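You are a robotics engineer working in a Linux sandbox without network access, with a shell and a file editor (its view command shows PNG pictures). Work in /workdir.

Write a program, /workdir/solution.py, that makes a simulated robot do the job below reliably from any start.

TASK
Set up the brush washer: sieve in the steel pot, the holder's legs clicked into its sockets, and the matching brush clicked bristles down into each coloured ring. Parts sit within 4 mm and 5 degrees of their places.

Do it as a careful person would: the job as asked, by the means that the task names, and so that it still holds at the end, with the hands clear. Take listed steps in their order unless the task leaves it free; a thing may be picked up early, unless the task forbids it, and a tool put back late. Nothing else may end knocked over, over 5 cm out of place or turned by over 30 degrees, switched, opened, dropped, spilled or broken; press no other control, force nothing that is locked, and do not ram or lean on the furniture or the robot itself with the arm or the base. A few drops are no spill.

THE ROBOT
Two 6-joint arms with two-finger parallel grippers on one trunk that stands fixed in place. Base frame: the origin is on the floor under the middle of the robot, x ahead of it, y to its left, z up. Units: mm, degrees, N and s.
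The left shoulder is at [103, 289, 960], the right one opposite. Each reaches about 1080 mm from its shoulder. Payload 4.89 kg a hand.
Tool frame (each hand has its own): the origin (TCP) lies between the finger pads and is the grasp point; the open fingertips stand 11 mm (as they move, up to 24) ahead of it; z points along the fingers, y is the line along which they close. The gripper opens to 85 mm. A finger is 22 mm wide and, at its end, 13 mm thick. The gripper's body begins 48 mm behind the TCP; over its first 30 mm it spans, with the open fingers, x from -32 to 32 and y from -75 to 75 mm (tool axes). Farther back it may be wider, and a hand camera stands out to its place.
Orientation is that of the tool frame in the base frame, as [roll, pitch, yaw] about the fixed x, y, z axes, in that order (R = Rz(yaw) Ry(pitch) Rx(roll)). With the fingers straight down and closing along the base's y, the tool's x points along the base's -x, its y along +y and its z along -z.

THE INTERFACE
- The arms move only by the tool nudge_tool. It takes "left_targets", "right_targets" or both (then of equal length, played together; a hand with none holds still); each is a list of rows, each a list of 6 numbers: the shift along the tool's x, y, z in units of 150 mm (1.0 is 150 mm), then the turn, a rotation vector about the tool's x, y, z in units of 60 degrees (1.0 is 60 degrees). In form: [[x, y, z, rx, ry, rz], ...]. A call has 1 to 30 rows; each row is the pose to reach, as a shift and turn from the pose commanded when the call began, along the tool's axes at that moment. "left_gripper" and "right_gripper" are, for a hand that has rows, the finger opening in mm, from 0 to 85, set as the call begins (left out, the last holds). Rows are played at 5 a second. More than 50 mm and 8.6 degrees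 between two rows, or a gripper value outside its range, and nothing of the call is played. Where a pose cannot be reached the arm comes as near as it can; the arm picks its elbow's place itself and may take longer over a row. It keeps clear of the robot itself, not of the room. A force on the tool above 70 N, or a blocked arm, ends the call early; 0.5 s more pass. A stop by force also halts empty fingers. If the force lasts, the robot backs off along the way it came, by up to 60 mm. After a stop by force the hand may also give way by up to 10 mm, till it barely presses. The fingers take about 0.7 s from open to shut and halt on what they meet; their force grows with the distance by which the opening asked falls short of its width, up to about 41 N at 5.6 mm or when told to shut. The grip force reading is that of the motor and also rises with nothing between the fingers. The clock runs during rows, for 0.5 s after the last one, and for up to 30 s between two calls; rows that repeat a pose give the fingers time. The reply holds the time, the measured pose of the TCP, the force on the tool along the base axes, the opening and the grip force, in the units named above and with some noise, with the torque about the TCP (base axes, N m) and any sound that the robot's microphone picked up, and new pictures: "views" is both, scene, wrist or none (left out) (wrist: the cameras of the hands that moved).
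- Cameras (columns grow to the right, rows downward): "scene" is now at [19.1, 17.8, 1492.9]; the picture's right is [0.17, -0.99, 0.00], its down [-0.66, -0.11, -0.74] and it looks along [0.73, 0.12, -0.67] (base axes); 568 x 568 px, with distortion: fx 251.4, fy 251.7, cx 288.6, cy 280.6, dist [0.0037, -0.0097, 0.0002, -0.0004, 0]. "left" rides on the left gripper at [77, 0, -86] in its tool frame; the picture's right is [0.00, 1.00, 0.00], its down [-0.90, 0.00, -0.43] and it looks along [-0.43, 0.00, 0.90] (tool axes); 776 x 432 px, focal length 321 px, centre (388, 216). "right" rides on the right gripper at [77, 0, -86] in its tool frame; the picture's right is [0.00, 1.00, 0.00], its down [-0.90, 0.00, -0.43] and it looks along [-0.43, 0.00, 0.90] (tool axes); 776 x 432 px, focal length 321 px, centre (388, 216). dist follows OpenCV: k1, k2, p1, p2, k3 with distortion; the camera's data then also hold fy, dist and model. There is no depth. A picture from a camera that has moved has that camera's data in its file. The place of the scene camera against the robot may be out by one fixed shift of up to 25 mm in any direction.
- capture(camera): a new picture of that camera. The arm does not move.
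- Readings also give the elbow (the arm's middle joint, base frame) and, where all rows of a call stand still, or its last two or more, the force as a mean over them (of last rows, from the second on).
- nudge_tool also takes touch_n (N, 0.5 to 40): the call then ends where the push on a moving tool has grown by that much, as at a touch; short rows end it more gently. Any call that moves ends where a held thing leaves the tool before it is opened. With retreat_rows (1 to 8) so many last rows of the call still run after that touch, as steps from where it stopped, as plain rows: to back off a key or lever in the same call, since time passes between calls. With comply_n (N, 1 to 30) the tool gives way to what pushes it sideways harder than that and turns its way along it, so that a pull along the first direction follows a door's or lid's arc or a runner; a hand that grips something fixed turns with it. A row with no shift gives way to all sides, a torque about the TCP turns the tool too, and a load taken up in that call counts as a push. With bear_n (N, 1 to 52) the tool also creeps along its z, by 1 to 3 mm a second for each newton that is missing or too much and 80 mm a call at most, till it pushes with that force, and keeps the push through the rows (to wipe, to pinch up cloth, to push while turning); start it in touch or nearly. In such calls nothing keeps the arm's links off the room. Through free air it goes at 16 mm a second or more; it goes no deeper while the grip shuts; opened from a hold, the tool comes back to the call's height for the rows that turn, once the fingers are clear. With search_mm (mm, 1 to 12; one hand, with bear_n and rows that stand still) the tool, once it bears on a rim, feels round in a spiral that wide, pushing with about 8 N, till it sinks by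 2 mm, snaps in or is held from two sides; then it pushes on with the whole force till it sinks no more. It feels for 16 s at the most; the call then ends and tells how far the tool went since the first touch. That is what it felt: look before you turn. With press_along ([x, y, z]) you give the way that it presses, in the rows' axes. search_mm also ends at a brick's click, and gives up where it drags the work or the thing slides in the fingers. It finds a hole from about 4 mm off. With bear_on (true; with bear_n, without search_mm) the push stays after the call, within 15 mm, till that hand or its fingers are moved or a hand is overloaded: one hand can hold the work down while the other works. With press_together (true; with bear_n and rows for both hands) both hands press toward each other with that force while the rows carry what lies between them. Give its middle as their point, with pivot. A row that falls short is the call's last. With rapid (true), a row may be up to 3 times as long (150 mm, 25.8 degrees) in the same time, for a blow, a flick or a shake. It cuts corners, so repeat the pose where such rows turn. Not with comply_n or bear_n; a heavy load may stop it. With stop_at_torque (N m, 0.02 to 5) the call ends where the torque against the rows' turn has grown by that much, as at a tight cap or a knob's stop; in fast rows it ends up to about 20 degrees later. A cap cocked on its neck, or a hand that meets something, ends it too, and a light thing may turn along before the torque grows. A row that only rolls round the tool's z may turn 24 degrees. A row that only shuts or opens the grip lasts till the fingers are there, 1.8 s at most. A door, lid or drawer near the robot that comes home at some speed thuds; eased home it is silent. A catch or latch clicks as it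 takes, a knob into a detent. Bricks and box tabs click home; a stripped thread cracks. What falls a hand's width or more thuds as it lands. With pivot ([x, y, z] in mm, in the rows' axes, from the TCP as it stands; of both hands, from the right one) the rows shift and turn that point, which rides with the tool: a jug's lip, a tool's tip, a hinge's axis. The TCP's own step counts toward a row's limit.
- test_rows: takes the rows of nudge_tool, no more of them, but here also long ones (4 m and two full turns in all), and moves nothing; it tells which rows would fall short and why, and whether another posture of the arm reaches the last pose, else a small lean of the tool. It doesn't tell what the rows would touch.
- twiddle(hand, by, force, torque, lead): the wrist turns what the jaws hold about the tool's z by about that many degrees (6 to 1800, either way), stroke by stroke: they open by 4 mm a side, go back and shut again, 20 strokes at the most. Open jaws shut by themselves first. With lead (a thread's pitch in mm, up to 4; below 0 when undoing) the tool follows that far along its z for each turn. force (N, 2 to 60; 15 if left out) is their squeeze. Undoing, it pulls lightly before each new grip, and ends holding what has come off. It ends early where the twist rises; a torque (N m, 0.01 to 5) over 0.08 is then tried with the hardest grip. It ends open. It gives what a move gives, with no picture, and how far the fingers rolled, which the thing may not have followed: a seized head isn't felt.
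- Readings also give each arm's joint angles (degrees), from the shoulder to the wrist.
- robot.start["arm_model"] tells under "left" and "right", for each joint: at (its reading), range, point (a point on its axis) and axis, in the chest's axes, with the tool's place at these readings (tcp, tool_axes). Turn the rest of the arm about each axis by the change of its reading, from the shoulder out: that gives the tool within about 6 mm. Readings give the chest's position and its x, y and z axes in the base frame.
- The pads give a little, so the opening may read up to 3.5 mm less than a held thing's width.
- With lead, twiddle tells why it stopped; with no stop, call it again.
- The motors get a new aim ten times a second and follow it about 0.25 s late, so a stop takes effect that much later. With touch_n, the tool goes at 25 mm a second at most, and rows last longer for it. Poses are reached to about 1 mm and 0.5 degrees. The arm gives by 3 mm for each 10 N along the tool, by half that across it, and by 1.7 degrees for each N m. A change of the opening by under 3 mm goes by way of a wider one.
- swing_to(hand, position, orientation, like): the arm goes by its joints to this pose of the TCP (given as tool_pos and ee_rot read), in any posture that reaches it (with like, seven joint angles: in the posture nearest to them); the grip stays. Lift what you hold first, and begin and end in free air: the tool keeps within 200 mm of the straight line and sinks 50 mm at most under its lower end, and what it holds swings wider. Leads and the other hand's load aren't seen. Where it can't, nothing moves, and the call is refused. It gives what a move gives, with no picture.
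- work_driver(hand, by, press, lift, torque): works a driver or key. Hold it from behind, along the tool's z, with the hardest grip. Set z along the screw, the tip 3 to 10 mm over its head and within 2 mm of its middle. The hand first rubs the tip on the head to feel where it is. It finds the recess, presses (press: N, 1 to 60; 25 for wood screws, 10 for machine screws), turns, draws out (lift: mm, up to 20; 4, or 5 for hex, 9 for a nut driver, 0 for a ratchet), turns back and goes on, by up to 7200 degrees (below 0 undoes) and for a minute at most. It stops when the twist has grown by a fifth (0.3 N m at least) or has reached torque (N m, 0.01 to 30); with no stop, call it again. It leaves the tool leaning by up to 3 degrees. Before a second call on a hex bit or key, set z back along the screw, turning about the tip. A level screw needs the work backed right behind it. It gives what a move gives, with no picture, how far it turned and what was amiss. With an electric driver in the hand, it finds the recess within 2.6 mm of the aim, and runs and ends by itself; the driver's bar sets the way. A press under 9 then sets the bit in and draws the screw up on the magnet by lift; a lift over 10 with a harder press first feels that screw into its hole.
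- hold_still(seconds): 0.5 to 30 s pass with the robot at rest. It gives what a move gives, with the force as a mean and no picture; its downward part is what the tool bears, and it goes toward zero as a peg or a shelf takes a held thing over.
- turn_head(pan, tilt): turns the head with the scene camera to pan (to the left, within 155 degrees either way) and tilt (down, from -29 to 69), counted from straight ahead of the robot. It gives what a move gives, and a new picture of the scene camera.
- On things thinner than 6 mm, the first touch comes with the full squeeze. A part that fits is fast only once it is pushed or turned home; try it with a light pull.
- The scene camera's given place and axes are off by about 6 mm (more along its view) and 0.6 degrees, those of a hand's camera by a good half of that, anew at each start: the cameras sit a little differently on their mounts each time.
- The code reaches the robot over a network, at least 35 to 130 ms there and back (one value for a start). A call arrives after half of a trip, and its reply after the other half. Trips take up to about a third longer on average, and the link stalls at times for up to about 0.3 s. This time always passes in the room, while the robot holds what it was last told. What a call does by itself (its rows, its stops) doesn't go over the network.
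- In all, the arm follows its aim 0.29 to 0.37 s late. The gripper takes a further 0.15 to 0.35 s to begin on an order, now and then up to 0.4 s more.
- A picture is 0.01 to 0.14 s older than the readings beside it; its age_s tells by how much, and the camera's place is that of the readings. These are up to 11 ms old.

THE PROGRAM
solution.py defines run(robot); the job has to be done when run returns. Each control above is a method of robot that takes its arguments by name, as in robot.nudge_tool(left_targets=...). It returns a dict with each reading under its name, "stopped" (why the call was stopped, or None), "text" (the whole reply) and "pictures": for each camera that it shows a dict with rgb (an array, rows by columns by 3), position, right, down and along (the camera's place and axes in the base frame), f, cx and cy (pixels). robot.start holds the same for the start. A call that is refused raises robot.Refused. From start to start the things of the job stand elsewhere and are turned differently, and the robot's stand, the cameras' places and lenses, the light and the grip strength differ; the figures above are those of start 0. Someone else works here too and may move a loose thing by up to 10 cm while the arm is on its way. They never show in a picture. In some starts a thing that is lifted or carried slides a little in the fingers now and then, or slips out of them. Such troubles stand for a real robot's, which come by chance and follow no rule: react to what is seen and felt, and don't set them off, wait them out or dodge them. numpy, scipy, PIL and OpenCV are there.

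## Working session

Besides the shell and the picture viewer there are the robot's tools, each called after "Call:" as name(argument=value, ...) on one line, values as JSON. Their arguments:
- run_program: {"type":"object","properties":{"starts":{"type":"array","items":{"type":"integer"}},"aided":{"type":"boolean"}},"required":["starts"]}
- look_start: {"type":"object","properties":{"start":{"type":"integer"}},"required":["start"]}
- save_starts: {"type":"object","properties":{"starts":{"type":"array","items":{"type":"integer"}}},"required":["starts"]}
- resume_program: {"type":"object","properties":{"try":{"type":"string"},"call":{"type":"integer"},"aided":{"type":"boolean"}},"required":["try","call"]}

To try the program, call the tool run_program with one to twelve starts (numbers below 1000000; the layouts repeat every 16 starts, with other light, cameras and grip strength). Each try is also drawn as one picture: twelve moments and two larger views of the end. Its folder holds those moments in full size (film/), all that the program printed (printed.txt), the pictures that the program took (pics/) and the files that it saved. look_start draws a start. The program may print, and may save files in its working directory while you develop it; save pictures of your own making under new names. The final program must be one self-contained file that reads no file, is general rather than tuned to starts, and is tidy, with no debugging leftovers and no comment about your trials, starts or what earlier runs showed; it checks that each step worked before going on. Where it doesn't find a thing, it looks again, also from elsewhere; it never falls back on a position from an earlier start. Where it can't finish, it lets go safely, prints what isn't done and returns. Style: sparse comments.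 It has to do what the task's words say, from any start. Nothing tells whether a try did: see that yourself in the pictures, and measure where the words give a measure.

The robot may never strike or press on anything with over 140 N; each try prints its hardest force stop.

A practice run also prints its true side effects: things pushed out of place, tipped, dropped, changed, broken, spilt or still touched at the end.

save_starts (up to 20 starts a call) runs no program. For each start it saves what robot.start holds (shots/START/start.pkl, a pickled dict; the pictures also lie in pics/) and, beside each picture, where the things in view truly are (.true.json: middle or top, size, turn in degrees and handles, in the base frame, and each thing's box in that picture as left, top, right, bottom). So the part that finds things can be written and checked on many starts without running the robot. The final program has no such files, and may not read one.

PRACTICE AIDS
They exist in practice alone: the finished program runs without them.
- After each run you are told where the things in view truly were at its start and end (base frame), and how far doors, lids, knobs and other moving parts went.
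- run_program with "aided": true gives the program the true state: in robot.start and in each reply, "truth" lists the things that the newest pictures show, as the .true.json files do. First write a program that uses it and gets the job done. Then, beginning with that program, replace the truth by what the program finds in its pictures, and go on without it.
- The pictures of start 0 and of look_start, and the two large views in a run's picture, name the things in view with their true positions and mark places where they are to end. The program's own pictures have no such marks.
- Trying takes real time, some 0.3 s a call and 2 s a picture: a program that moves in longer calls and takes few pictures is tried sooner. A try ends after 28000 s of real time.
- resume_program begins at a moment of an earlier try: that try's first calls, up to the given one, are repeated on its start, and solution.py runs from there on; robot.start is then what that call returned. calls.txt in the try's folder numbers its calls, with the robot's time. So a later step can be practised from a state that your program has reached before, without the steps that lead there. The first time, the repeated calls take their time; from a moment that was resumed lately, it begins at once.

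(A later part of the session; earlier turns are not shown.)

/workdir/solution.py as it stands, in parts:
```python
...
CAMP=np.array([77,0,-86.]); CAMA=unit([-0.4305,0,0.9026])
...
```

View /tmp/m.png

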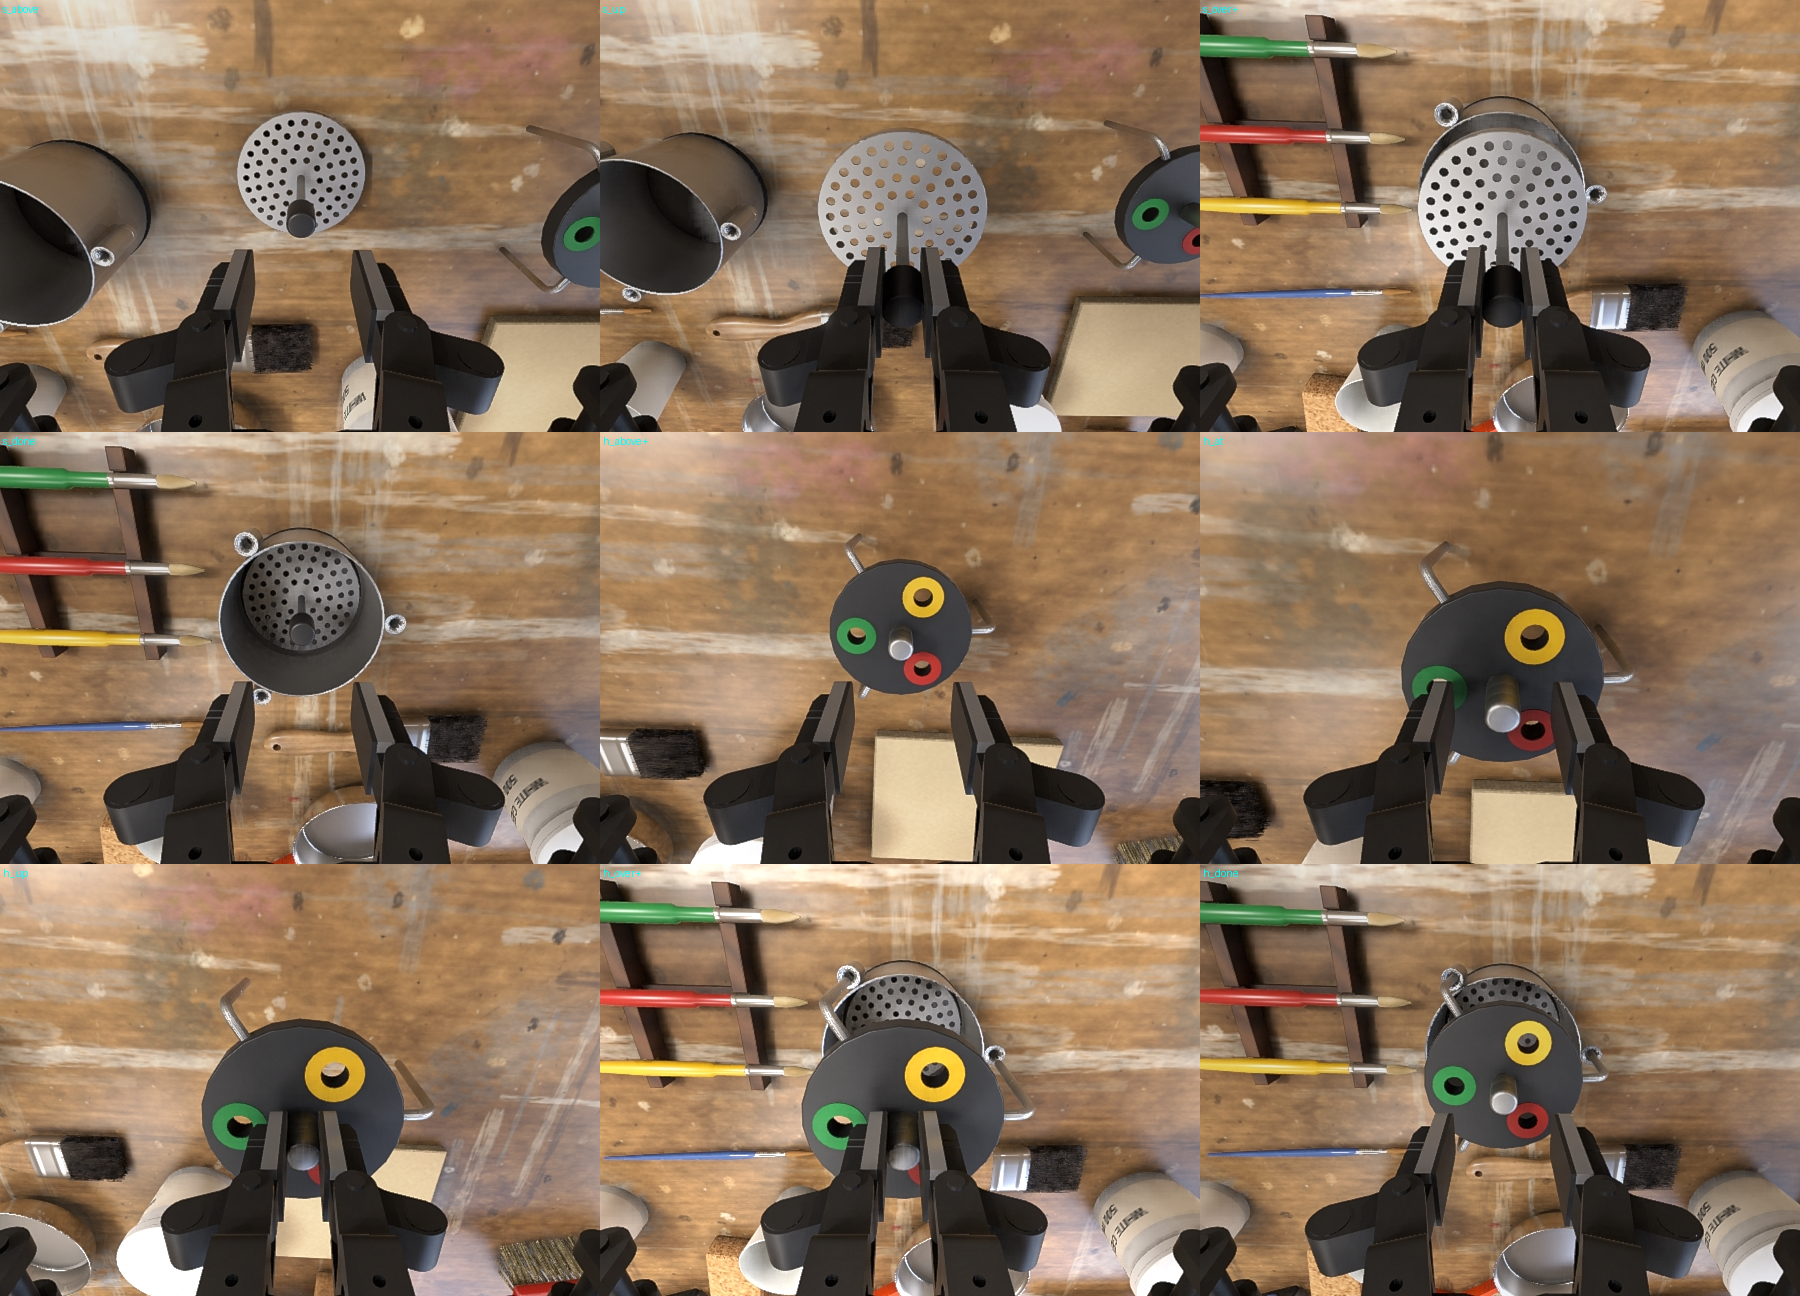

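View /tmp/m2.png

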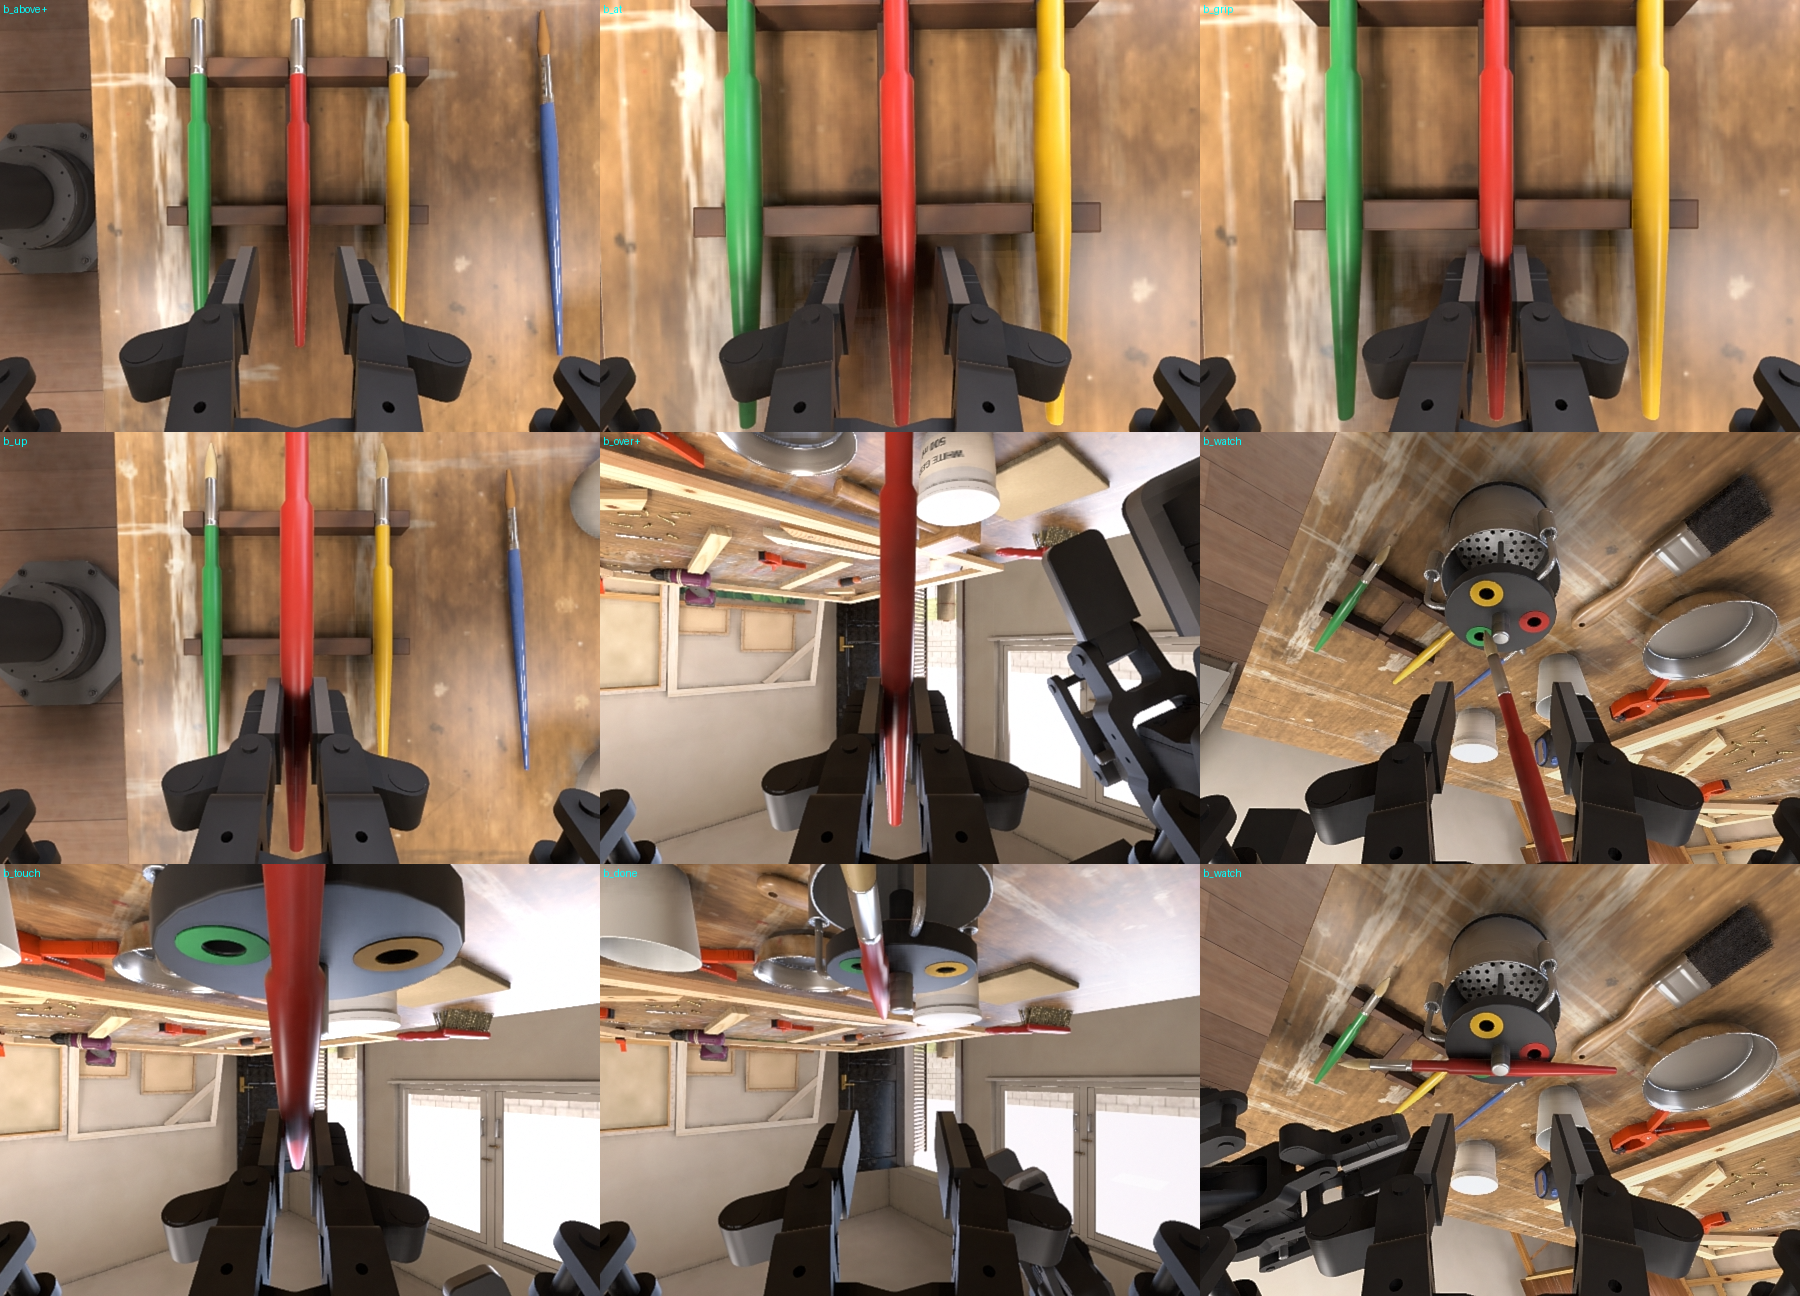

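```bash
cd /workdir/dev; cat > e3.py <<'EOF'
import numpy as np, pickle
from scipy.spatial.transform import Rotation as Rot
def rpy(a): return Rot.from_euler('xyz',a,degrees=True).as_matrix()
def Rz(a): return Rot.from_euler('z',a,degrees=True).as_matrix()
def Ry(a): return Rot.from_euler('y',a,degrees=True).as_matrix()
def rv(R): return Rot.from_matrix(R).as_rotvec(degrees=True)
def rm(w): return Rot.from_rotvec(w,degrees=True).as_matrix()
DOWN=np.diag([-1.,1,-1]); CAMP=np.array([77,0,-86.]); CAMA=np.array([-0.4305,0,0.9026]); Z=np.array([0,0,1.])
LOG=[]; TR={}
class Slip(Exception): pass
def note(res,tag):
    LOG.append((tag,res))
    for x in res.get('truth',[]) or []: TR[x['name']]=x
    return res
class Arm:
    def __init__(s,robot,h):
        s.r=robot; s.h=h; s.last=robot.start; s.p,s.R=s.meas()
    def meas(s): return np.array(s.last[s.h+'_tool_pos'],float),rpy(s.last[s.h+'_ee_rot'])
    def go(s,p,R=None,grip=None,step=35,astep=7,hold=1,pic=False,tag='',pivot=np.zeros(3),**kw):
        p=np.asarray(p,float); R=s.R if R is None else R; h=s.h
        w=rv(s.R.T@R); a=s.p+s.R@pivot; b=p+R@pivot
        n=int(max(1,np.ceil(max(np.linalg.norm(b-a)+np.radians(np.linalg.norm(w))*np.linalg.norm(pivot),np.linalg.norm(p-s.p))/step),np.ceil(np.linalg.norm(w)/astep)))
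        poses=[]
        for t in list(np.arange(1,n+1)/n)+[1]*hold:
            Q=s.R@rm(w*t); poses.append((a+(b-a)*t-Q@pivot,Q))
        while poses:
            part,poses=poses[:30],poses[30:]
            arg={h+'_targets':[[float(v) for v in np.r_[s.R.T@(x-s.p)/150,rv(s.R.T@Q)/60]] for x,Q in part]}
            if grip is not None: arg[h+'_gripper']=grip
            if pic and not poses: arg['views']='wrist'
            res=s.last=note(s.r.nudge_tool(**arg,**kw),tag); m,M=s.meas()
            if res['stopped']:
                d=part[-1][0]-s.p; d/=np.linalg.norm(d)+1e-9; s.p=s.p+d*(d@(m-s.p))
                if 'changed by as much' not in res['stopped']: s.p,s.R=m,M
            else: s.p,s.R=part[-1]
            print(tag,h,res['time_s'],'err',np.round(m-s.p,1),np.round(rv(M@s.R.T),1),'z',m[2],'F',res[h+'_contact_force'],'w',res[h+'_grip_width'],res[h+'_finger_force'],(res['stopped'] or '')[:170].replace('the force on the tool changed by as much as was asked; the commanded pose now lies on the row\'s line, as far along as the tool got','TOUCH'),res.get('heard',''))
            if res['stopped']:
                if 'changed by as much' not in res['stopped']: raise Slip()
                break
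        return res
    def look(s,target,dist,R,tag,**kw):
        return s.go(np.asarray(target,float)-R@(CAMP+CAMA*dist),R,pic=True,hold=2,tag=tag,**kw)
def origin(n,off):
    t=TR[n]; return (np.array(t['centre'])-Rz(t['yaw'])@[0,off,0])*[1,1,0],t['yaw']+90
def run(robot):
    try: job(robot)
    except Slip:
        for c in ('left','right','scene'): note(robot.capture(camera=c),'slip')
        print(TR)
    pickle.dump(LOG,open('log.pkl','wb'))
def job(robot):
    note(robot.start,'start')
    L,R=Arm(robot,'left'),Arm(robot,'right')
    R.go([650,-130,1130],Ry(-15)@DOWN,pic=True,hold=2,tag='surveyR')
    L.go([650,350,1130],Ry(-15)@DOWN,pic=True,hold=2,tag='surveyL')
    H,hy=origin('brush holder',8)
    L.look(H+868*Z,200,DOWN,'cal0')
    L.look(H+868*Z,200,Rz(-60)@Ry(-15)@DOWN,'cal1')
    L.look(H+868*Z,260,Rz(50)@Ry(-10)@DOWN,'cal2')
    P,py=origin('steel pot',7)
    L.go(P+990*Z,DOWN,pic=True,hold=2,tag='pot',grip=50)
    S,_=origin('round sieve',0)
    L.go(S+960*Z,DOWN,pic=True,hold=2,tag='s_above')
    S,_=origin('round sieve',0)
    L.go(S+925*Z,DOWN,pic=True,hold=2,tag='s_near')
    S,_=origin('round sieve',0)
    L.go(S+888*Z,step=15,tag='s_at'); L.go(L.p,grip=0,hold=5,tag='s_grip')
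    L.go(S+980*Z,step=20,tag='s_up')
    P,py=origin('steel pot',7)
    L.go(P+[0,110,980],pic=True,hold=2,tag='s_side'); print(TR['round sieve'])
    P,py=origin('steel pot',7)
    L.go(P+980*Z,pic=True,hold=2,tag='s_over'); print(TR['round sieve'])
    P,py=origin('steel pot',7)
    L.go(P+900*Z,step=5,touch_n=4,tag='s_in'); L.go(P+880*Z,step=1,touch_n=3,tag='s_touch')
    L.go(L.p,grip=40,hold=4,tag='s_open'); L.go(P+985*Z,pic=True,hold=2,tag='s_done'); print(TR['round sieve'])
    H,hy=origin('brush holder',8); P,py=origin('steel pot',7)
    R0=Rz((hy+180+60)%120-60)@DOWN
    L.go(H+960*Z,R0,pic=True,hold=2,tag='h_above',grip=50)
    H,hy=origin('brush holder',8); R0=Rz((hy+180+60)%120-60)@DOWN
    L.go(H+925*Z,R0,pic=True,hold=2,tag='h_near')
    H,hy=origin('brush holder',8); R0=Rz((hy+180+60)%120-60)@DOWN
    L.go(H+895*Z,R0,step=15,tag='h_at'); L.go(L.p,grip=0,hold=5,tag='h_grip')
    L.go(H+990*Z,step=20,tag='h_up')
    R1=Rz((py+180+60)%120-60)@DOWN
    L.go(P+[0,0,990]+R1@[0,120,0],R1,pic=True,hold=2,tag='h_side'); print(TR['brush holder'])
    P,py=origin('steel pot',7); R1=Rz((py+180+60)%120-60)@DOWN
    L.go(P+985*Z,R1,pic=True,hold=2,tag='h_over'); print(TR['brush holder'])
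    L.go(P+940*Z,step=2,touch_n=5,tag='h_touch')
    for i in range(5):
        r=L.go(L.p-3*Z,step=1.5,tag='h_push')
        if 'heard' in r: break
    L.go(L.meas()[0],tag='h_unload'); L.go(L.p,grip=50,hold=4,tag='h_open'); L.go(L.p+45*Z,pic=True,hold=2,tag='h_done'); print(TR['brush holder'])
    if TR['brush holder']['foot_top_z'][1]>946: return
    P,py=origin('brush holder',8)
    rings={c:P+Rz(py+a)@[27,0,0]+923*Z for c,a in (('red',300),('yellow',60),('green',180))}
    az=np.degrees(np.arctan2(P[1]+420,P[0]-60)); u=Rz(az)@[1,0,0]
    L.look(P+990*Z,290,Rz(az-90)@Ry(-30)@DOWN,'watch',grip=85)
    R.look(P+923*Z,260,Rz(az)@Ry(-35)@DOWN,'calR')
    for c in sorted(rings,key=lambda c:-rings[c]@u):
        n=c+' bristle brush'; al=25
        for up,tag in ((130,'b_above'),(45,'b_near')):
            Y=TR[n]; a=Y['yaw']-90; d=Rz(a)@[1,0,0]
            Q=Rz(a+180)@Ry(al)@DOWN
            if np.hypot(Y['centre'][0]-55*d[0]-60,Y['centre'][1]-55*d[1]+420)>915: Q=Ry(-10)@Q
            p=np.array(Y['centre'])-57*d-Q@[0,0,12]
            R.go(p+up*Z,Q,grip=32,pic=True,hold=2,tag=tag)
        R.go(p,step=15,tag='b_at'); R.go(p,grip=0,hold=5,tag='b_grip')
        R.go(p+40*Z,step=15,hold=0,tag='b_up'); R.go(p+90*Z-50*d,tag='b_back')
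        tip=Q.T@(168.5*d)+[0,0,12]; R2=Rz(az)@Ry(al-90)@DOWN
        R.go(P-110*u+960*Z-R2@tip,R2,pivot=tip,pic=True,hold=2,tag='b_stage'); note(robot.capture(camera='left'),'b_stageW'); print(TR[n])
        R.go(rings[c]+30*Z-R2@tip,tag='b_fwd')
        R.go(rings[c]+8*Z-R2@tip,pic=True,hold=2,tag='b_over'); note(robot.capture(camera='left'),'b_overW'); print(TR[n])
        if TR[n]['tilt']>2: raise Slip()
        R.go(R.p-35*Z,step=3,touch_n=6,tag='b_enter'); R.go(rings[c]-76*Z-R2@tip,step=5,touch_n=6,tag='b_in')
        for i in range(7):
            r=R.go(R.p-3*Z,step=1.5,tag='b_push')
            if 'heard' in r or r['right_contact_force'][2]>14: break
        R.go(R.meas()[0],tag='b_unload'); R.go(R.p,grip=32,hold=4,tag='b_open'); R.go(R.p-R2@[0,0,100],step=20,pic=True,tag='b_done'); note(robot.capture(camera='left'),'b_doneW'); print(TR[n])
EOF
cp e3.py ../solution.py
```

```text
(no output)
```

Call:
run_program(starts=[0,1,2,3,4,5,6,7,8,9,10,11], aided=true)

```text
start 0: the program ran to its end; ended at 137 s after 68 calls; force stops 0; side effects: none; picture: runs/005_start0/film.png
truly, at the start (base frame, mm): steel pot middle [903.0, 192.0, 840.0], turned 0.0 degrees; round sieve middle [900.0, 369.0, 845.0], turned 80.0 degrees; brush holder middle [805.0, 571.0, 844.0], turned 164.0 degrees; red bristle brush middle [838.0, -41.0, 818.0], turned 176.0 degrees; yellow bristle brush middle [897.0, -45.0, 818.0], turned 176.0 degrees; green bristle brush middle [778.0, -37.0, 818.0], turned 176.0 degrees; brush rest middle [838.0, -27.0, 809.0], turned -94.0 degrees
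truly, at the end (base frame, mm): steel pot middle [903.0, 192.0, 840.0], turned 0.0 degrees; round sieve middle [904.0, 185.0, 849.0], turned 80.0 degrees; brush holder middle [911.0, 180.0, 900.0], turned -120.0 degrees; red bristle brush middle [836.0, -40.0, 818.0], turned -5.0 degrees; yellow bristle brush middle [927.0, 198.0, 946.0], turned 22.0 degrees; green bristle brush middle [770.0, -35.0, 822.0], turned -175.0 degrees; brush rest middle [837.0, -27.0, 809.0], turned -95.0 degrees; mixing cup middle [1085.0, 90.0, 838.0], turned 90.0 degrees; art brush middle [1010.0, 0.0, 805.0], turned 93.0 degrees; paint brush middle [1025.0, 280.0, 808.0], turned 92.0 degrees; gesso tub lid middle [1080.0, 470.0, 884.0], turned 0.0 degrees; glue tub lid middle [1090.0, -130.0, 869.0], turned 0.0 degrees; gesso tub middle [1080.0, 470.0, 843.0], turned 0.0 degrees; steel parts dish middle [1150.0, 270.0, 821.0], turned 90.0 degrees; glue tub middle [1090.0, -130.0, 835.0], turned 0.0 degrees
truly, parts that move: orange clamp lever turns from 2 (shut) to 48 (open) degrees: 1.5 at the start, 1.5 to 1.5 on the way, 1.5 at the end
reen bristle brush': {'name': 'green bristle brush', 'centre': [770.0, -35.0, 822.0], 'size': [13.0, 13.0, 223.0], 'yaw': -175.0, 'tilt': 86, 'foot_top_z': [806.0, 839.0]}, 'brush rest': {'name': 'brush rest', 'centre': [837.0, -27.0, 809.0], 'size': [102.0, 160.0, 18.0], 'yaw': -95.0, 'tilt': 0, 'foot_top_z': [800.0, 818.0]}, 'gesso tub lid': {'name': 'gesso tub lid', 'centre': [1080.0, 470.0, 884.0], 'size': [110.0, 110.0, 12.0], 'yaw': 0.0, 'tilt': 0, 'foot_top_z': [878.0, 890.0]}, 'canvas panel': {'name': 'canvas panel', 'centre': [1075.0, 650.0, 806.0], 'size': [180.0, 180.0, 12.0], 'yaw': 90.0, 'tilt': 0, 'foot_top_z': [800.0, 812.0]}, 'gesso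 tub': {'name': 'gesso tub', 'centre': [1080.0, 470.0, 843.0], 'size': [104.0, 101.0, 85.0], 'yaw': 0.0, 'tilt': 0, 'foot_top_z': [800.0, 885.0]}, 'paint brush': {'name': 'paint brush', 'centre': [1025.0, 280.0, 808.0], 'size': [220.0, 51.0, 17.0], 'yaw': 92.0, 'tilt': 0, 'foot_top_z': [800.0, 817.0], 'handles': [[1027.0, 216.0, 808.0]]}, 'mixing cup': {'name': 'mixing cup', 'centre': [1085.0, 90.0, 838.0], 'size': [80.0, 78.0, 75.0], 'yaw': 90.0, 'tilt': 0, 'foot_top_z': [800.0, 875.0]}, 'art brush': {'name': 'art brush', 'centre': [1010.0, 0.0, 805.0], 'size': [225.0, 9.0, 10.0], 'yaw': 93.0, 'tilt': 0, 'foot_top_z': [800.0, 810.0]}, 'steel parts dish': {'name': 'steel parts dish', 'centre': [1150.0, 270.0, 821.0], 'size': [150.0, 146.0, 42.0], 'yaw': 90.0, 'tilt': 0, 'foot_top_z': [800.0, 842.0]}, 'sanding block': {'name': 'sanding block', 'centre': [1190.0, 0.0, 815.0], 'size': [110.0, 62.0, 30.0], 'yaw': 170.0, 'tilt': 0, 'foot_top_z': [800.0, 830.0]}, 'glue tub lid': {'name': 'glue tub lid', 'centre': [1090.0, -130.0, 869.0], 'size': [86.0, 86.0, 12.0], 'yaw': 0.0, 'tilt': 0, 'foot_top_z': [863.0, 875.0]}, 'orange clamp lever': {'name': 'orange clamp lever', 'centre': [1246.0, 127.0, 812.0], 'moves': 'turns', 'axis': [0.0, -0.02, -1.0], 'pivot': [1265.0, 130.0, 812.0], 'now': 1.5, 'shut_open': [2.0, 48.0]}, 'wooden mallet': {'name': 'wooden mallet', 'centre': [1260.0, 540.0, 830.0], 'size': [307.0, 115.0, 61.0], 'yaw': 90.0, 'tilt': 0, 'foot_top_z': [800.0, 861.0], 'handles': [[1260.0, 472.0, 818.0]]}, 'glue tub': {'name': 'glue tub', 'centre': [1090.0, -130.0, 835.0], 'size': [80.0, 78.0, 70.0], 'yaw': 0.0, 'tilt': 0, 'foot_top_z': [800.0, 870.0]}, 'tape measure': {'name': 'tape measure', 'centre': [1260.0, -100.0, 833.0], 'size': [72.0, 32.0, 67.0], 'yaw': 110.0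, 'tilt': 1, 'foot_top_z': [800.0, 867.0]}}

start 1: the program ran to its end; ended at 204 s after 100 calls; force stops 0; side effects: none; picture: runs/005_start1/film.png
truly, at the start (base frame, mm): steel pot middle [850.0, 115.0, 840.0], turned 124.0 degrees; round sieve middle [826.0, 287.0, 845.0], turned 157.0 degrees; brush holder middle [902.0, 444.0, 844.0], turned -16.0 degrees; red bristle brush middle [867.0, -109.0, 818.0], turned 174.0 degrees; yellow bristle brush middle [927.0, -115.0, 818.0], turned 174.0 degrees; green bristle brush middle [808.0, -104.0, 818.0], turned 174.0 degrees; brush rest middle [868.0, -96.0, 809.0], turned -96.0 degrees
truly, at the end (base frame, mm): steel pot middle [850.0, 116.0, 840.0], turned 124.0 degrees; round sieve middle [855.0, 120.0, 849.0], turned 157.0 degrees; brush holder middle [855.0, 129.0, 900.0], turned 4.0 degrees; red bristle brush middle [878.0, 135.0, 946.0], turned 27.0 degrees; yellow bristle brush middle [831.0, 131.0, 946.0], turned 28.0 degrees; green bristle brush middle [858.0, 93.0, 946.0], turned 29.0 degrees; brush rest middle [869.0, -96.0, 809.0], turned -95.0 degrees; art brush middle [1010.0, -100.0, 805.0], turned 93.0 degrees; paint brush middle [1025.0, 180.0, 808.0], turned 92.0 degrees; mixing cup middle [1085.0, -10.0, 838.0], turned 90.0 degrees; gesso tub lid middle [1080.0, 370.0, 884.0], turned 0.0 degrees; gesso tub middle [1080.0, 370.0, 843.0], turned 0.0 degrees
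truly, parts that move: orange clamp lever turns from 2 (shut) to 48 (open) degrees: 1.5 at the start, 1.5 to 1.5 on the way, 1.5 at the end
 
b_done right 162.7 err [0.5 1.3 0. ] [ 0.   0.  -0.2] z 1048.4 F [0.3, 0.5, 0.0] w 32.1 0.1  
{'name': 'yellow bristle brush', 'centre': [832.0, 131.0, 946.0], 'size': [13.0, 13.0, 223.0], 'yaw': 28.0, 'tilt': 0, 'foot_top_z': [835.0, 1058.0]}
b_above right 168.2 err [-0.2  0.8 -0.2] [ 0.2  0.1 -0.1] z 958.7 F [0.2, -0.7, 0.5] w 32.1 0.1  
b_near right 169.9 err [-0.   1.1 -1.2] [0.2 0.1 0. ] z 872.7 F [0.5, 0.4, 0.0] w 31.6 0.1  
b_at right 171.5 err [0.9 1.7 0.3] [0.2 0.1 0. ] z 829.2 F [0.1, 0.8, 0.6] w 31.6 0.0  
b_grip right 174.1 err [0.9 1.7 0.3] [0.2 0.1 0. ] z 829.2 F [-0.5, -0.7, 0.0] w 12.2 25.2  
b_up right 175.5 err [0.6 0.6 0.1] [0.2 0.1 0. ] z 869.0 F [-0.1, 0.5, -0.1] w 12.2 24.9  
b_back right 177.1 err [ 0.1 -0.4  0.5] [ 0.2  0.1 -0.1] z 919.4 F [-0.6, -0.1, -0.2] w 12.2 25.0  
b_stage right 182.4 err [0.4 1.9 0.6] [0.  0.2 0.1] z 1134.2 F [0.5, -0.4, -0.1] w 12.2 24.4  
{'name': 'green bristle brush', 'centre': [765.0, 60.0, 1074.0], 'size': [13.0, 13.0, 223.0], 'yaw': 30.0, 'tilt': 1, 'foot_top_z': [962.0, 1185.0]}
b_fwd right 184.1 err [-1.5  3.1  0.6] [0.  0.2 0.1] z 1127.2 F [-0.2, 1.0, 0.4] w 12.2 25.0  
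b_over right 185.5 err [-1.3  3.3  1.1] [0.  0.2 0.1] z 1105.7 F [-0.3, 0.7, -0.1] w 12.2 24.8  
{'name': 'green bristle brush', 'centre': [857.0, 96.0, 1045.0], 'size': [13.0, 13.0, 223.0], 'yaw': 29.0, 'tilt': 1, 'foot_top_z': [934.0, 1157.0]}
b_enter right 189.0 err [0.1 1.3 0.9] [0.  0.2 0.1] z 1070.5 F [-0.5, -0.2, -0.1] w 12.2 25.2  
b_in right 191.9 err [0.5 1.3 0.1] [0.  0.2 0.1] z 1020.7 F [0.7, -0.2, -1.2] w 12.2 24.7  
b_push right 193.3 err [0.5 1.3 0.4] [0.  0.2 0.1] z 1018.0 F [0.2, 0.8, -1.5] w 12.2 24.8  
b_push right 194.7 err [-0.7  1.2  0.6] [0.  0.2 0.1] z 1015.2 F [-0.5, 0.3, -0.4] w 12.2 24.7  
b_push right 196.1 err [0.2 1.4 0.6] [0.  0.2 0.1] z 1012.2 F [-0.6, -0.1, -0.7] w 12.2 24.9  
b_push right 197.4 err [0.2 1.2 0.8] [0.  0.1 0.1] z 1009.4 F [-0.8, -1.1, 0.1] w 12.2 25.1  
b_push right 198.8 err [-0.1  0.5  1.1] [0.1 0.  0.1] z 1006.7 F [-1.0, -2.1, 1.5] w 12.2 24.3  snap
b_unload right 200.0 err [-0.1  0.5  0.4] [-0.1  0.1  0. ] z 1007.1 F [0.4, -1.0, 0.6] w 12.2 24.8  
b_open right 202.2 err [-0.3  0.8  0.5] [0.1 0.1 0. ] z 1007.2 F [0.2, -0.4, -0.6] w 31.6 0.2  
b_done right 204.3 err [0.2 0.7 1. ] [0.1 0.1 0. ] z 1050.0 F [-0.1, 0.8, -0.9] w 31.6 0.1  
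{'name': 'green bristle brush', 'centre': [858.0, 93.0, 946.0], 'size': [13.0, 13.0, 223.0], 'yaw': 29.0, 'tilt': 0, 'foot_top_z': [835.0, 1058.0]}

start 2: the program ran to its end; ended at 29 s after 14 calls; force stops 0; side effects: none; picture: runs/005_start2/film.png
truly, at the start (base frame, mm): steel pot middle [812.0, 107.0, 840.0], turned -85.0 degrees; round sieve middle [818.0, 264.0, 845.0], turned -46.0 degrees; brush holder middle [826.0, 450.0, 844.0], turned 31.0 degrees; red bristle brush middle [839.0, -92.0, 818.0], turned 175.0 degrees; yellow bristle brush middle [899.0, -96.0, 818.0], turned 175.0 degrees; green bristle brush middle [779.0, -87.0, 818.0], turned 175.0 degrees
truly, at the end (base frame, mm): steel pot middle [812.0, 107.0, 840.0], turned -85.0 degrees; round sieve middle [830.0, 262.0, 845.0], turned -44.0 degrees; brush holder middle [826.0, 450.0, 844.0], turned 31.0 degrees; red bristle brush middle [839.0, -92.0, 818.0], turned 175.0 degrees; yellow bristle brush middle [899.0, -96.0, 818.0], turned 175.0 degrees; green bristle brush middle [779.0, -87.0, 818.0], turned 175.0 degrees; paint brush middle [975.0, 180.0, 808.0], turned 92.0 degrees; gesso tub lid middle [1030.0, 370.0, 884.0], turned 0.0 degrees; gesso tub middle [1030.0, 370.0, 843.0], turned 0.0 degrees; steel parts dish middle [1100.0, 170.0, 821.0], turned 90.0 degrees; brush rest middle [839.0, -78.0, 809.0], turned -95.0 degrees; mixing cup middle [1035.0, -10.0, 838.0], turned 90.0 degrees; canvas panel middle [1025.0, 550.0, 806.0], turned 90.0 degrees; art brush middle [960.0, -100.0, 805.0], turned 93.0 degrees
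truly, parts that move: orange clamp lever turns from 2 (shut) to 48 (open) degrees: 1.5 at the start, 1.5 to 1.5 on the way, 1.5 at the end
tle brush', 'centre': [839.0, -92.0, 818.0], 'size': [13.0, 13.0, 223.0], 'yaw': 175.0, 'tilt': 90, 'foot_top_z': [811.0, 825.0]}, 'yellow bristle brush': {'name': 'yellow bristle brush', 'centre': [899.0, -96.0, 818.0], 'size': [13.0, 13.0, 223.0], 'yaw': 175.0, 'tilt': 90, 'foot_top_z': [811.0, 825.0]}, 'green bristle brush': {'name': 'green bristle brush', 'centre': [779.0, -87.0, 818.0], 'size': [13.0, 13.0, 223.0], 'yaw': 175.0, 'tilt': 90, 'foot_top_z': [811.0, 825.0]}, 'brush rest': {'name': 'brush rest', 'centre': [839.0, -78.0, 809.0], 'size': [102.0, 160.0, 18.0], 'yaw': -95.0, 'tilt': 0, 'foot_top_z': [800.0, 818.0]}, 'gesso tub lid': {'name': 'gesso tub lid', 'centre': [1030.0, 370.0, 884.0], 'size': [110.0, 110.0, 12.0], 'yaw': 0.0, 'tilt': 0, 'foot_top_z': [878.0, 890.0]}, 'gesso tub': {'name': 'gesso tub', 'centre': [1030.0, 370.0, 843.0], 'size': [104.0, 101.0, 85.0], 'yaw': 0.0, 'tilt': 0, 'foot_top_z': [800.0, 885.0]}, 'canvas panel': {'name': 'canvas panel', 'centre': [1025.0, 550.0, 806.0], 'size': [180.0, 180.0, 12.0], 'yaw': 90.0, 'tilt': 0, 'foot_top_z': [800.0, 812.0]}, 'paint brush': {'name': 'paint brush', 'centre': [975.0, 180.0, 808.0], 'size': [220.0, 51.0, 17.0], 'yaw': 92.0, 'tilt': 0, 'foot_top_z': [800.0, 817.0], 'handles': [[977.0, 116.0, 808.0]]}, 'wooden mallet': {'name': 'wooden mallet', 'centre': [1210.0, 440.0, 830.0], 'size': [307.0, 115.0, 61.0], 'yaw': 90.0, 'tilt': 0, 'foot_top_z': [800.0, 861.0], 'handles': [[1210.0, 372.0, 818.0]]}, 'steel parts dish': {'name': 'steel parts dish', 'centre': [1100.0, 170.0, 821.0], 'size': [150.0, 146.0, 42.0], 'yaw': 90.0, 'tilt': 0, 'foot_top_z': [800.0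, 842.0]}, 'mixing cup': {'name': 'mixing cup', 'centre': [1035.0, -10.0, 838.0], 'size': [80.0, 78.0, 75.0], 'yaw': 90.0, 'tilt': 0, 'foot_top_z': [800.0, 875.0]}, 'art brush': {'name': 'art brush', 'centre': [960.0, -100.0, 805.0], 'size': [225.0, 9.0, 10.0], 'yaw': 93.0, 'tilt': 0, 'foot_top_z': [800.0, 810.0]}, 'glue tub lid': {'name': 'glue tub lid', 'centre': [1040.0, -230.0, 869.0], 'size': [86.0, 86.0, 12.0], 'yaw': 0.0, 'tilt': 0, 'foot_top_z': [863.0, 875.0]}, 'sanding block': {'name': 'sanding block', 'centre': [1140.0, -100.0, 815.0], 'size': [110.0, 62.0, 30.0], 'yaw': 170.0, 'tilt': 0, 'foot_top_z': [800.0, 830.0]}, 'orange clamp lever': {'name': 'orange clamp lever', 'centre': [1196.0, 27.0, 812.0], 'moves': 'turns', 'axis': [0.0, -0.02, -1.0], 'pivot': [1215.0, 30.0, 812.0], 'now': 1.5, 'shut_open': [2.0, 48.0]}}

start 3: the program ran to its end; ended at 189 s after 94 calls; force stops 0; side effects: none; picture: runs/005_start3/film.png
truly, at the start (base frame, mm): steel pot middle [755.0, 112.0, 840.0], turned -154.0 degrees; round sieve middle [731.0, 297.0, 845.0], turned -111.0 degrees; brush holder middle [751.0, 445.0, 844.0], turned -95.0 degrees; red bristle brush middle [729.0, -128.0, 818.0], turned 171.0 degrees; yellow bristle brush middle [788.0, -137.0, 818.0], turned 171.0 degrees; green bristle brush middle [670.0, -119.0, 818.0], turned 171.0 degrees; brush rest middle [731.0, -115.0, 809.0], turned -99.0 degrees
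truly, at the end (base frame, mm): steel pot middle [755.0, 112.0, 840.0], turned -153.0 degrees; round sieve middle [752.0, 118.0, 849.0], turned -111.0 degrees; brush holder middle [756.0, 110.0, 900.0], turned -153.0 degrees; red bristle brush middle [737.0, 96.0, 946.0], turned 25.0 degrees; yellow bristle brush middle [772.0, 91.0, 1003.0], turned 11.0 degrees; green bristle brush middle [739.0, 142.0, 946.0], turned 24.0 degrees; brush rest middle [735.0, -115.0, 809.0], turned -97.0 degrees; art brush middle [910.0, -100.0, 805.0], turned 93.0 degrees; paint brush middle [925.0, 180.0, 808.0], turned 92.0 degrees; mixing cup middle [985.0, -10.0, 838.0], turned 90.0 degrees; gesso tub lid middle [980.0, 370.0, 884.0], turned 0.0 degrees; gesso tub middle [980.0, 370.0, 843.0], turned 0.0 degrees
truly, parts that move: orange clamp lever turns from 2 (shut) to 48 (open) degrees: 1.5 at the start, 1.5 to 1.5 on the way, 1.5 at the end
11.7 F [0.4, 0.3, -0.5] w 32.0 0.0  
b_done right 148.8 err [ 4.4  1.4 -2.1] [ 0.   0.2 -0.3] z 1052.0 F [0.4, 0.0, 0.6] w 32.0 0.1  
{'name': 'green bristle brush', 'centre': [740.0, 144.0, 946.0], 'size': [13.0, 13.0, 223.0], 'yaw': 23.0, 'tilt': 0, 'foot_top_z': [835.0, 1058.0]}
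b_above right 154.5 err [ 1.9  0.1 -1.7] [ 0.1 -0.  -0. ] z 957.2 F [1.1, -0.8, 0.0] w 32.0 0.1  
b_near right 156.2 err [ 3.1  2.5 -4.6] [ 0.1 -0.1  0.1] z 869.3 F [-0.7, 1.0, 0.0] w 32.0 0.0  
b_at right 157.9 err [ 1.6  1.5 -3.1] [ 0.1 -0.1  0.1] z 825.8 F [0.1, 0.2, 1.1] w 32.0 0.1  
b_grip right 160.3 err [ 1.6  1.5 -2.5] [ 0.1 -0.   0.1] z 826.4 F [-1.1, -0.6, 2.4] w 12.1 30.9  
b_up right 161.7 err [ 2.3  2.3 -2.2] [ 0.  -0.   0.1] z 866.7 F [0.4, -0.1, -0.4] w 12.1 30.6  
b_back right 163.2 err [ 1.9  2.4 -1.1] [-0.  -0.1  0.1] z 917.8 F [0.3, 0.2, -0.6] w 12.1 30.5  
b_stage right 168.7 err [ 2.8 -0.8  0.4] [-0.1  0.  -0.3] z 1134.0 F [0.1, -0.2, -1.2] w 12.1 30.9  
{'name': 'red bristle brush', 'centre': [667.0, 48.0, 1073.0], 'size': [13.0, 13.0, 223.0], 'yaw': 25.0, 'tilt': 0, 'foot_top_z': [961.0, 1184.0]}
b_fwd right 170.3 err [ 1.3 -0.1  1.4] [-0.1  0.1 -0.3] z 1128.0 F [-0.2, -0.3, -0.4] w 12.1 31.1  
b_over right 171.6 err [1.1 1.1 0.8] [-0.2  0.1 -0.3] z 1105.4 F [0.4, -0.2, 0.3] w 11.4 30.3  
{'name': 'red bristle brush', 'centre': [737.0, 95.0, 1043.0], 'size': [13.0, 13.0, 223.0], 'yaw': 25.0, 'tilt': 0, 'foot_top_z': [932.0, 1155.0]}
b_enter right 175.0 err [ 3.5  0.1 -1.2] [-0.1  0.2 -0.4] z 1068.4 F [-0.1, 0.5, -0.2] w 11.4 30.7  
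b_in right 177.9 err [ 3.  -0.5 -0.7] [ 0.1  0.2 -0.4] z 1019.9 F [-0.9, 1.1, 0.2] w 11.4 30.5  
b_push right 179.2 err [ 3.5  0.1 -0.6] [-0.   0.2 -0.4] z 1017.0 F [-0.9, 1.1, -0.6] w 11.4 30.9  
b_push right 180.5 err [ 3.3  0.1 -0.5] [-0.1  0.2 -0.4] z 1014.1 F [-0.8, 0.2, -0.3] w 11.4 30.6  
b_push right 181.8 err [ 3.4  0.4 -1.3] [-0.1  0.2 -0.4] z 1010.3 F [-1.1, -0.6, -0.3] w 11.4 30.7  
b_push right 183.1 err [ 2.9  0.7 -0.1] [-0.   0.1 -0.3] z 1008.5 F [-2.3, 1.6, 3.4] w 11.4 30.4  snap
b_unload right 184.2 err [ 2.5 -0.1  0.6] [ 0.   0.3 -0.2] z 1009.1 F [-3.9, 0.1, 4.6] w 11.4 30.7  
b_open right 187.1 err [1.9 0.2 0.6] [-0.   0.1 -0.2] z 1009.1 F [0.1, -0.5, -0.8] w 32.6 0.1  
b_done right 189.2 err [ 1.7  0.7 -3.3] [-0.   0.1 -0.3] z 1047.5 F [-0.3, 0.0, 0.7] w 32.6 0.1  
{'name': 'red bristle brush', 'centre': [737.0, 96.0, 946.0], 'size': [13.0, 13.0, 223.0], 'yaw': 25.0, 'tilt': 0, 'foot_top_z': [835.0, 1058.0]}

start 4: the program ran to its end; ended at 190 s after 97 calls; force stops 0; side effects: none; picture: runs/005_start4/film.png
truly, at the start (base frame, mm): steel pot middle [789.0, 102.0, 840.0], turned 84.0 degrees; round sieve middle [832.0, 304.0, 845.0], turned -30.0 degrees; brush holder middle [841.0, 463.0, 844.0], turned -54.0 degrees; red bristle brush middle [775.0, -135.0, 818.0], turned -171.0 degrees; yellow bristle brush middle [835.0, -125.0, 818.0], turned -171.0 degrees; green bristle brush middle [716.0, -144.0, 818.0], turned -171.0 degrees; brush rest middle [773.0, -121.0, 809.0], turned -81.0 degrees
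truly, at the end (base frame, mm): steel pot middle [789.0, 102.0, 840.0], turned 85.0 degrees; round sieve middle [796.0, 102.0, 849.0], turned -29.0 degrees; brush holder middle [801.0, 109.0, 900.0], turned -36.0 degrees; red bristle brush middle [823.0, 99.0, 946.0], turned 31.0 degrees; yellow bristle brush middle [785.0, 126.0, 946.0], turned 31.0 degrees; green bristle brush middle [780.0, 80.0, 946.0], turned 29.0 degrees; brush rest middle [774.0, -121.0, 809.0], turned -81.0 degrees; art brush middle [960.0, -100.0, 805.0], turned 93.0 degrees; mixing cup middle [1035.0, -10.0, 838.0], turned 90.0 degrees; paint brush middle [975.0, 180.0, 808.0], turned 92.0 degrees; gesso tub lid middle [1030.0, 370.0, 884.0], turned 0.0 degrees
truly, parts that move: orange clamp lever turns from 2 (shut) to 48 (open) degrees: 1.5 at the start, 1.5 to 1.5 on the way, 1.5 at the end
7.7 F [-0.7, -0.2, -0.3] w 32.3 0.0  
b_done right 150.9 err [ 2.2  1.3 -0.7] [ 0.2 -0.  -0.1] z 1050.8 F [0.3, -0.9, 1.0] w 32.3 0.0  
{'name': 'yellow bristle brush', 'centre': [785.0, 126.0, 946.0], 'size': [13.0, 13.0, 223.0], 'yaw': 31.0, 'tilt': 0, 'foot_top_z': [835.0, 1058.0]}
b_above right 156.2 err [0.9 0.5 0. ] [-0.1 -0.  -0. ] z 958.9 F [-0.8, 0.3, -0.1] w 32.3 0.0  
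b_near right 157.9 err [ 0.2 -2.   0.5] [-0.1 -0.  -0. ] z 874.4 F [0.3, 0.2, 0.3] w 32.3 0.1  
b_at right 159.4 err [0.3 0.2 0.1] [-0.1 -0.  -0. ] z 829.0 F [0.1, 0.2, -0.2] w 32.3 0.1  
b_grip right 162.0 err [0.3 0.1 0.1] [-0.1 -0.  -0. ] z 829.0 F [0.6, 0.1, -0.2] w 12.6 24.7  
b_up right 163.3 err [-0.6  0.2 -0.8] [-0.1 -0.  -0. ] z 868.1 F [0.0, -0.4, -0.6] w 12.6 24.7  
b_back right 164.8 err [ 1.7 -0.3  0.8] [-0.1 -0.  -0. ] z 919.7 F [-0.9, 0.2, -0.2] w 12.6 24.6  
b_stage right 169.9 err [ 2.2 -0.2 -0.6] [-0.2 -0.   0.1] z 1133.0 F [0.7, 0.4, -1.1] w 12.6 24.4  
{'name': 'green bristle brush', 'centre': [709.0, 38.0, 1071.0], 'size': [13.0, 13.0, 223.0], 'yaw': 30.0, 'tilt': 1, 'foot_top_z': [960.0, 1183.0]}
b_fwd right 171.7 err [ 2.8  1.1 -0.9] [-0.2 -0.   0.1] z 1125.7 F [-0.1, 0.6, -1.1] w 12.6 24.1  
b_over right 173.0 err [ 3.7  1.9 -1.2] [-0.2 -0.   0.1] z 1103.4 F [0.1, 0.4, 0.5] w 12.6 25.2  
{'name': 'green bristle brush', 'centre': [785.0, 82.0, 1042.0], 'size': [13.0, 13.0, 223.0], 'yaw': 30.0, 'tilt': 1, 'foot_top_z': [930.0, 1153.0]}
b_enter right 176.5 err [ 1.5  0.3 -1.2] [-0.2 -0.  -0. ] z 1068.4 F [0.6, -0.8, -0.2] w 12.6 24.8  
b_in right 179.4 err [ 0.8 -0.7 -0.4] [-0.2  0.   0.1] z 1020.2 F [-1.0, 0.2, -0.2] w 12.6 24.6  
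b_push right 180.7 err [ 0.8  0.3 -0.4] [-0.2 -0.  -0. ] z 1017.2 F [0.1, -0.3, 0.6] w 12.6 24.9  
b_push right 182.0 err [ 0.6  0.3 -0.8] [-0.2 -0.  -0. ] z 1013.8 F [0.1, -0.1, -0.1] w 12.6 24.9  
b_push right 183.4 err [ 0.7  0.1 -0.7] [-0.3  0.1  0.1] z 1010.9 F [0.2, 0.0, 0.4] w 12.0 24.2  
b_push right 184.7 err [ 0.4 -0.1 -0.3] [-0.2  0.1  0.1] z 1008.3 F [-1.9, -1.9, 1.0] w 12.0 24.9  snap
b_unload right 185.8 err [ 0.4 -0.7 -0.2] [-0.1  0.1  0.2] z 1008.1 F [-2.4, 1.5, 3.5] w 12.0 25.3  
b_open right 188.1 err [ 1.  -0.9 -1.1] [-0.1  0.1  0.2] z 1007.2 F [0.1, 1.0, 0.2] w 31.7 0.1  
b_done right 190.0 err [ 0.4 -0.  -1. ] [-0.  -0.   0.2] z 1049.6 F [0.5, -0.1, 0.7] w 31.7 0.0  
{'name': 'green bristle brush', 'centre': [780.0, 80.0, 946.0], 'size': [13.0, 13.0, 223.0], 'yaw': 29.0, 'tilt': 0, 'foot_top_z': [835.0, 1058.0]}

start 5: the program ran to its end; ended at 26 s after 14 calls; force stops 0; side effects: none; picture: runs/005_start5/film.png
truly, at the start (base frame, mm): steel pot middle [754.0, 105.0, 840.0], turned -180.0 degrees; round sieve middle [765.0, 255.0, 845.0], turned -16.0 degrees; brush holder middle [818.0, 426.0, 844.0], turned 132.0 degrees; red bristle brush middle [836.0, -117.0, 818.0], turned -170.0 degrees; yellow bristle brush middle [895.0, -106.0, 818.0], turned -170.0 degrees; green bristle brush middle [777.0, -127.0, 818.0], turned -170.0 degrees; brush rest middle [833.0, -103.0, 809.0], turned -80.0 degrees; gesso tub lid middle [1030.0, 370.0, 884.0], turned 0.0 degrees
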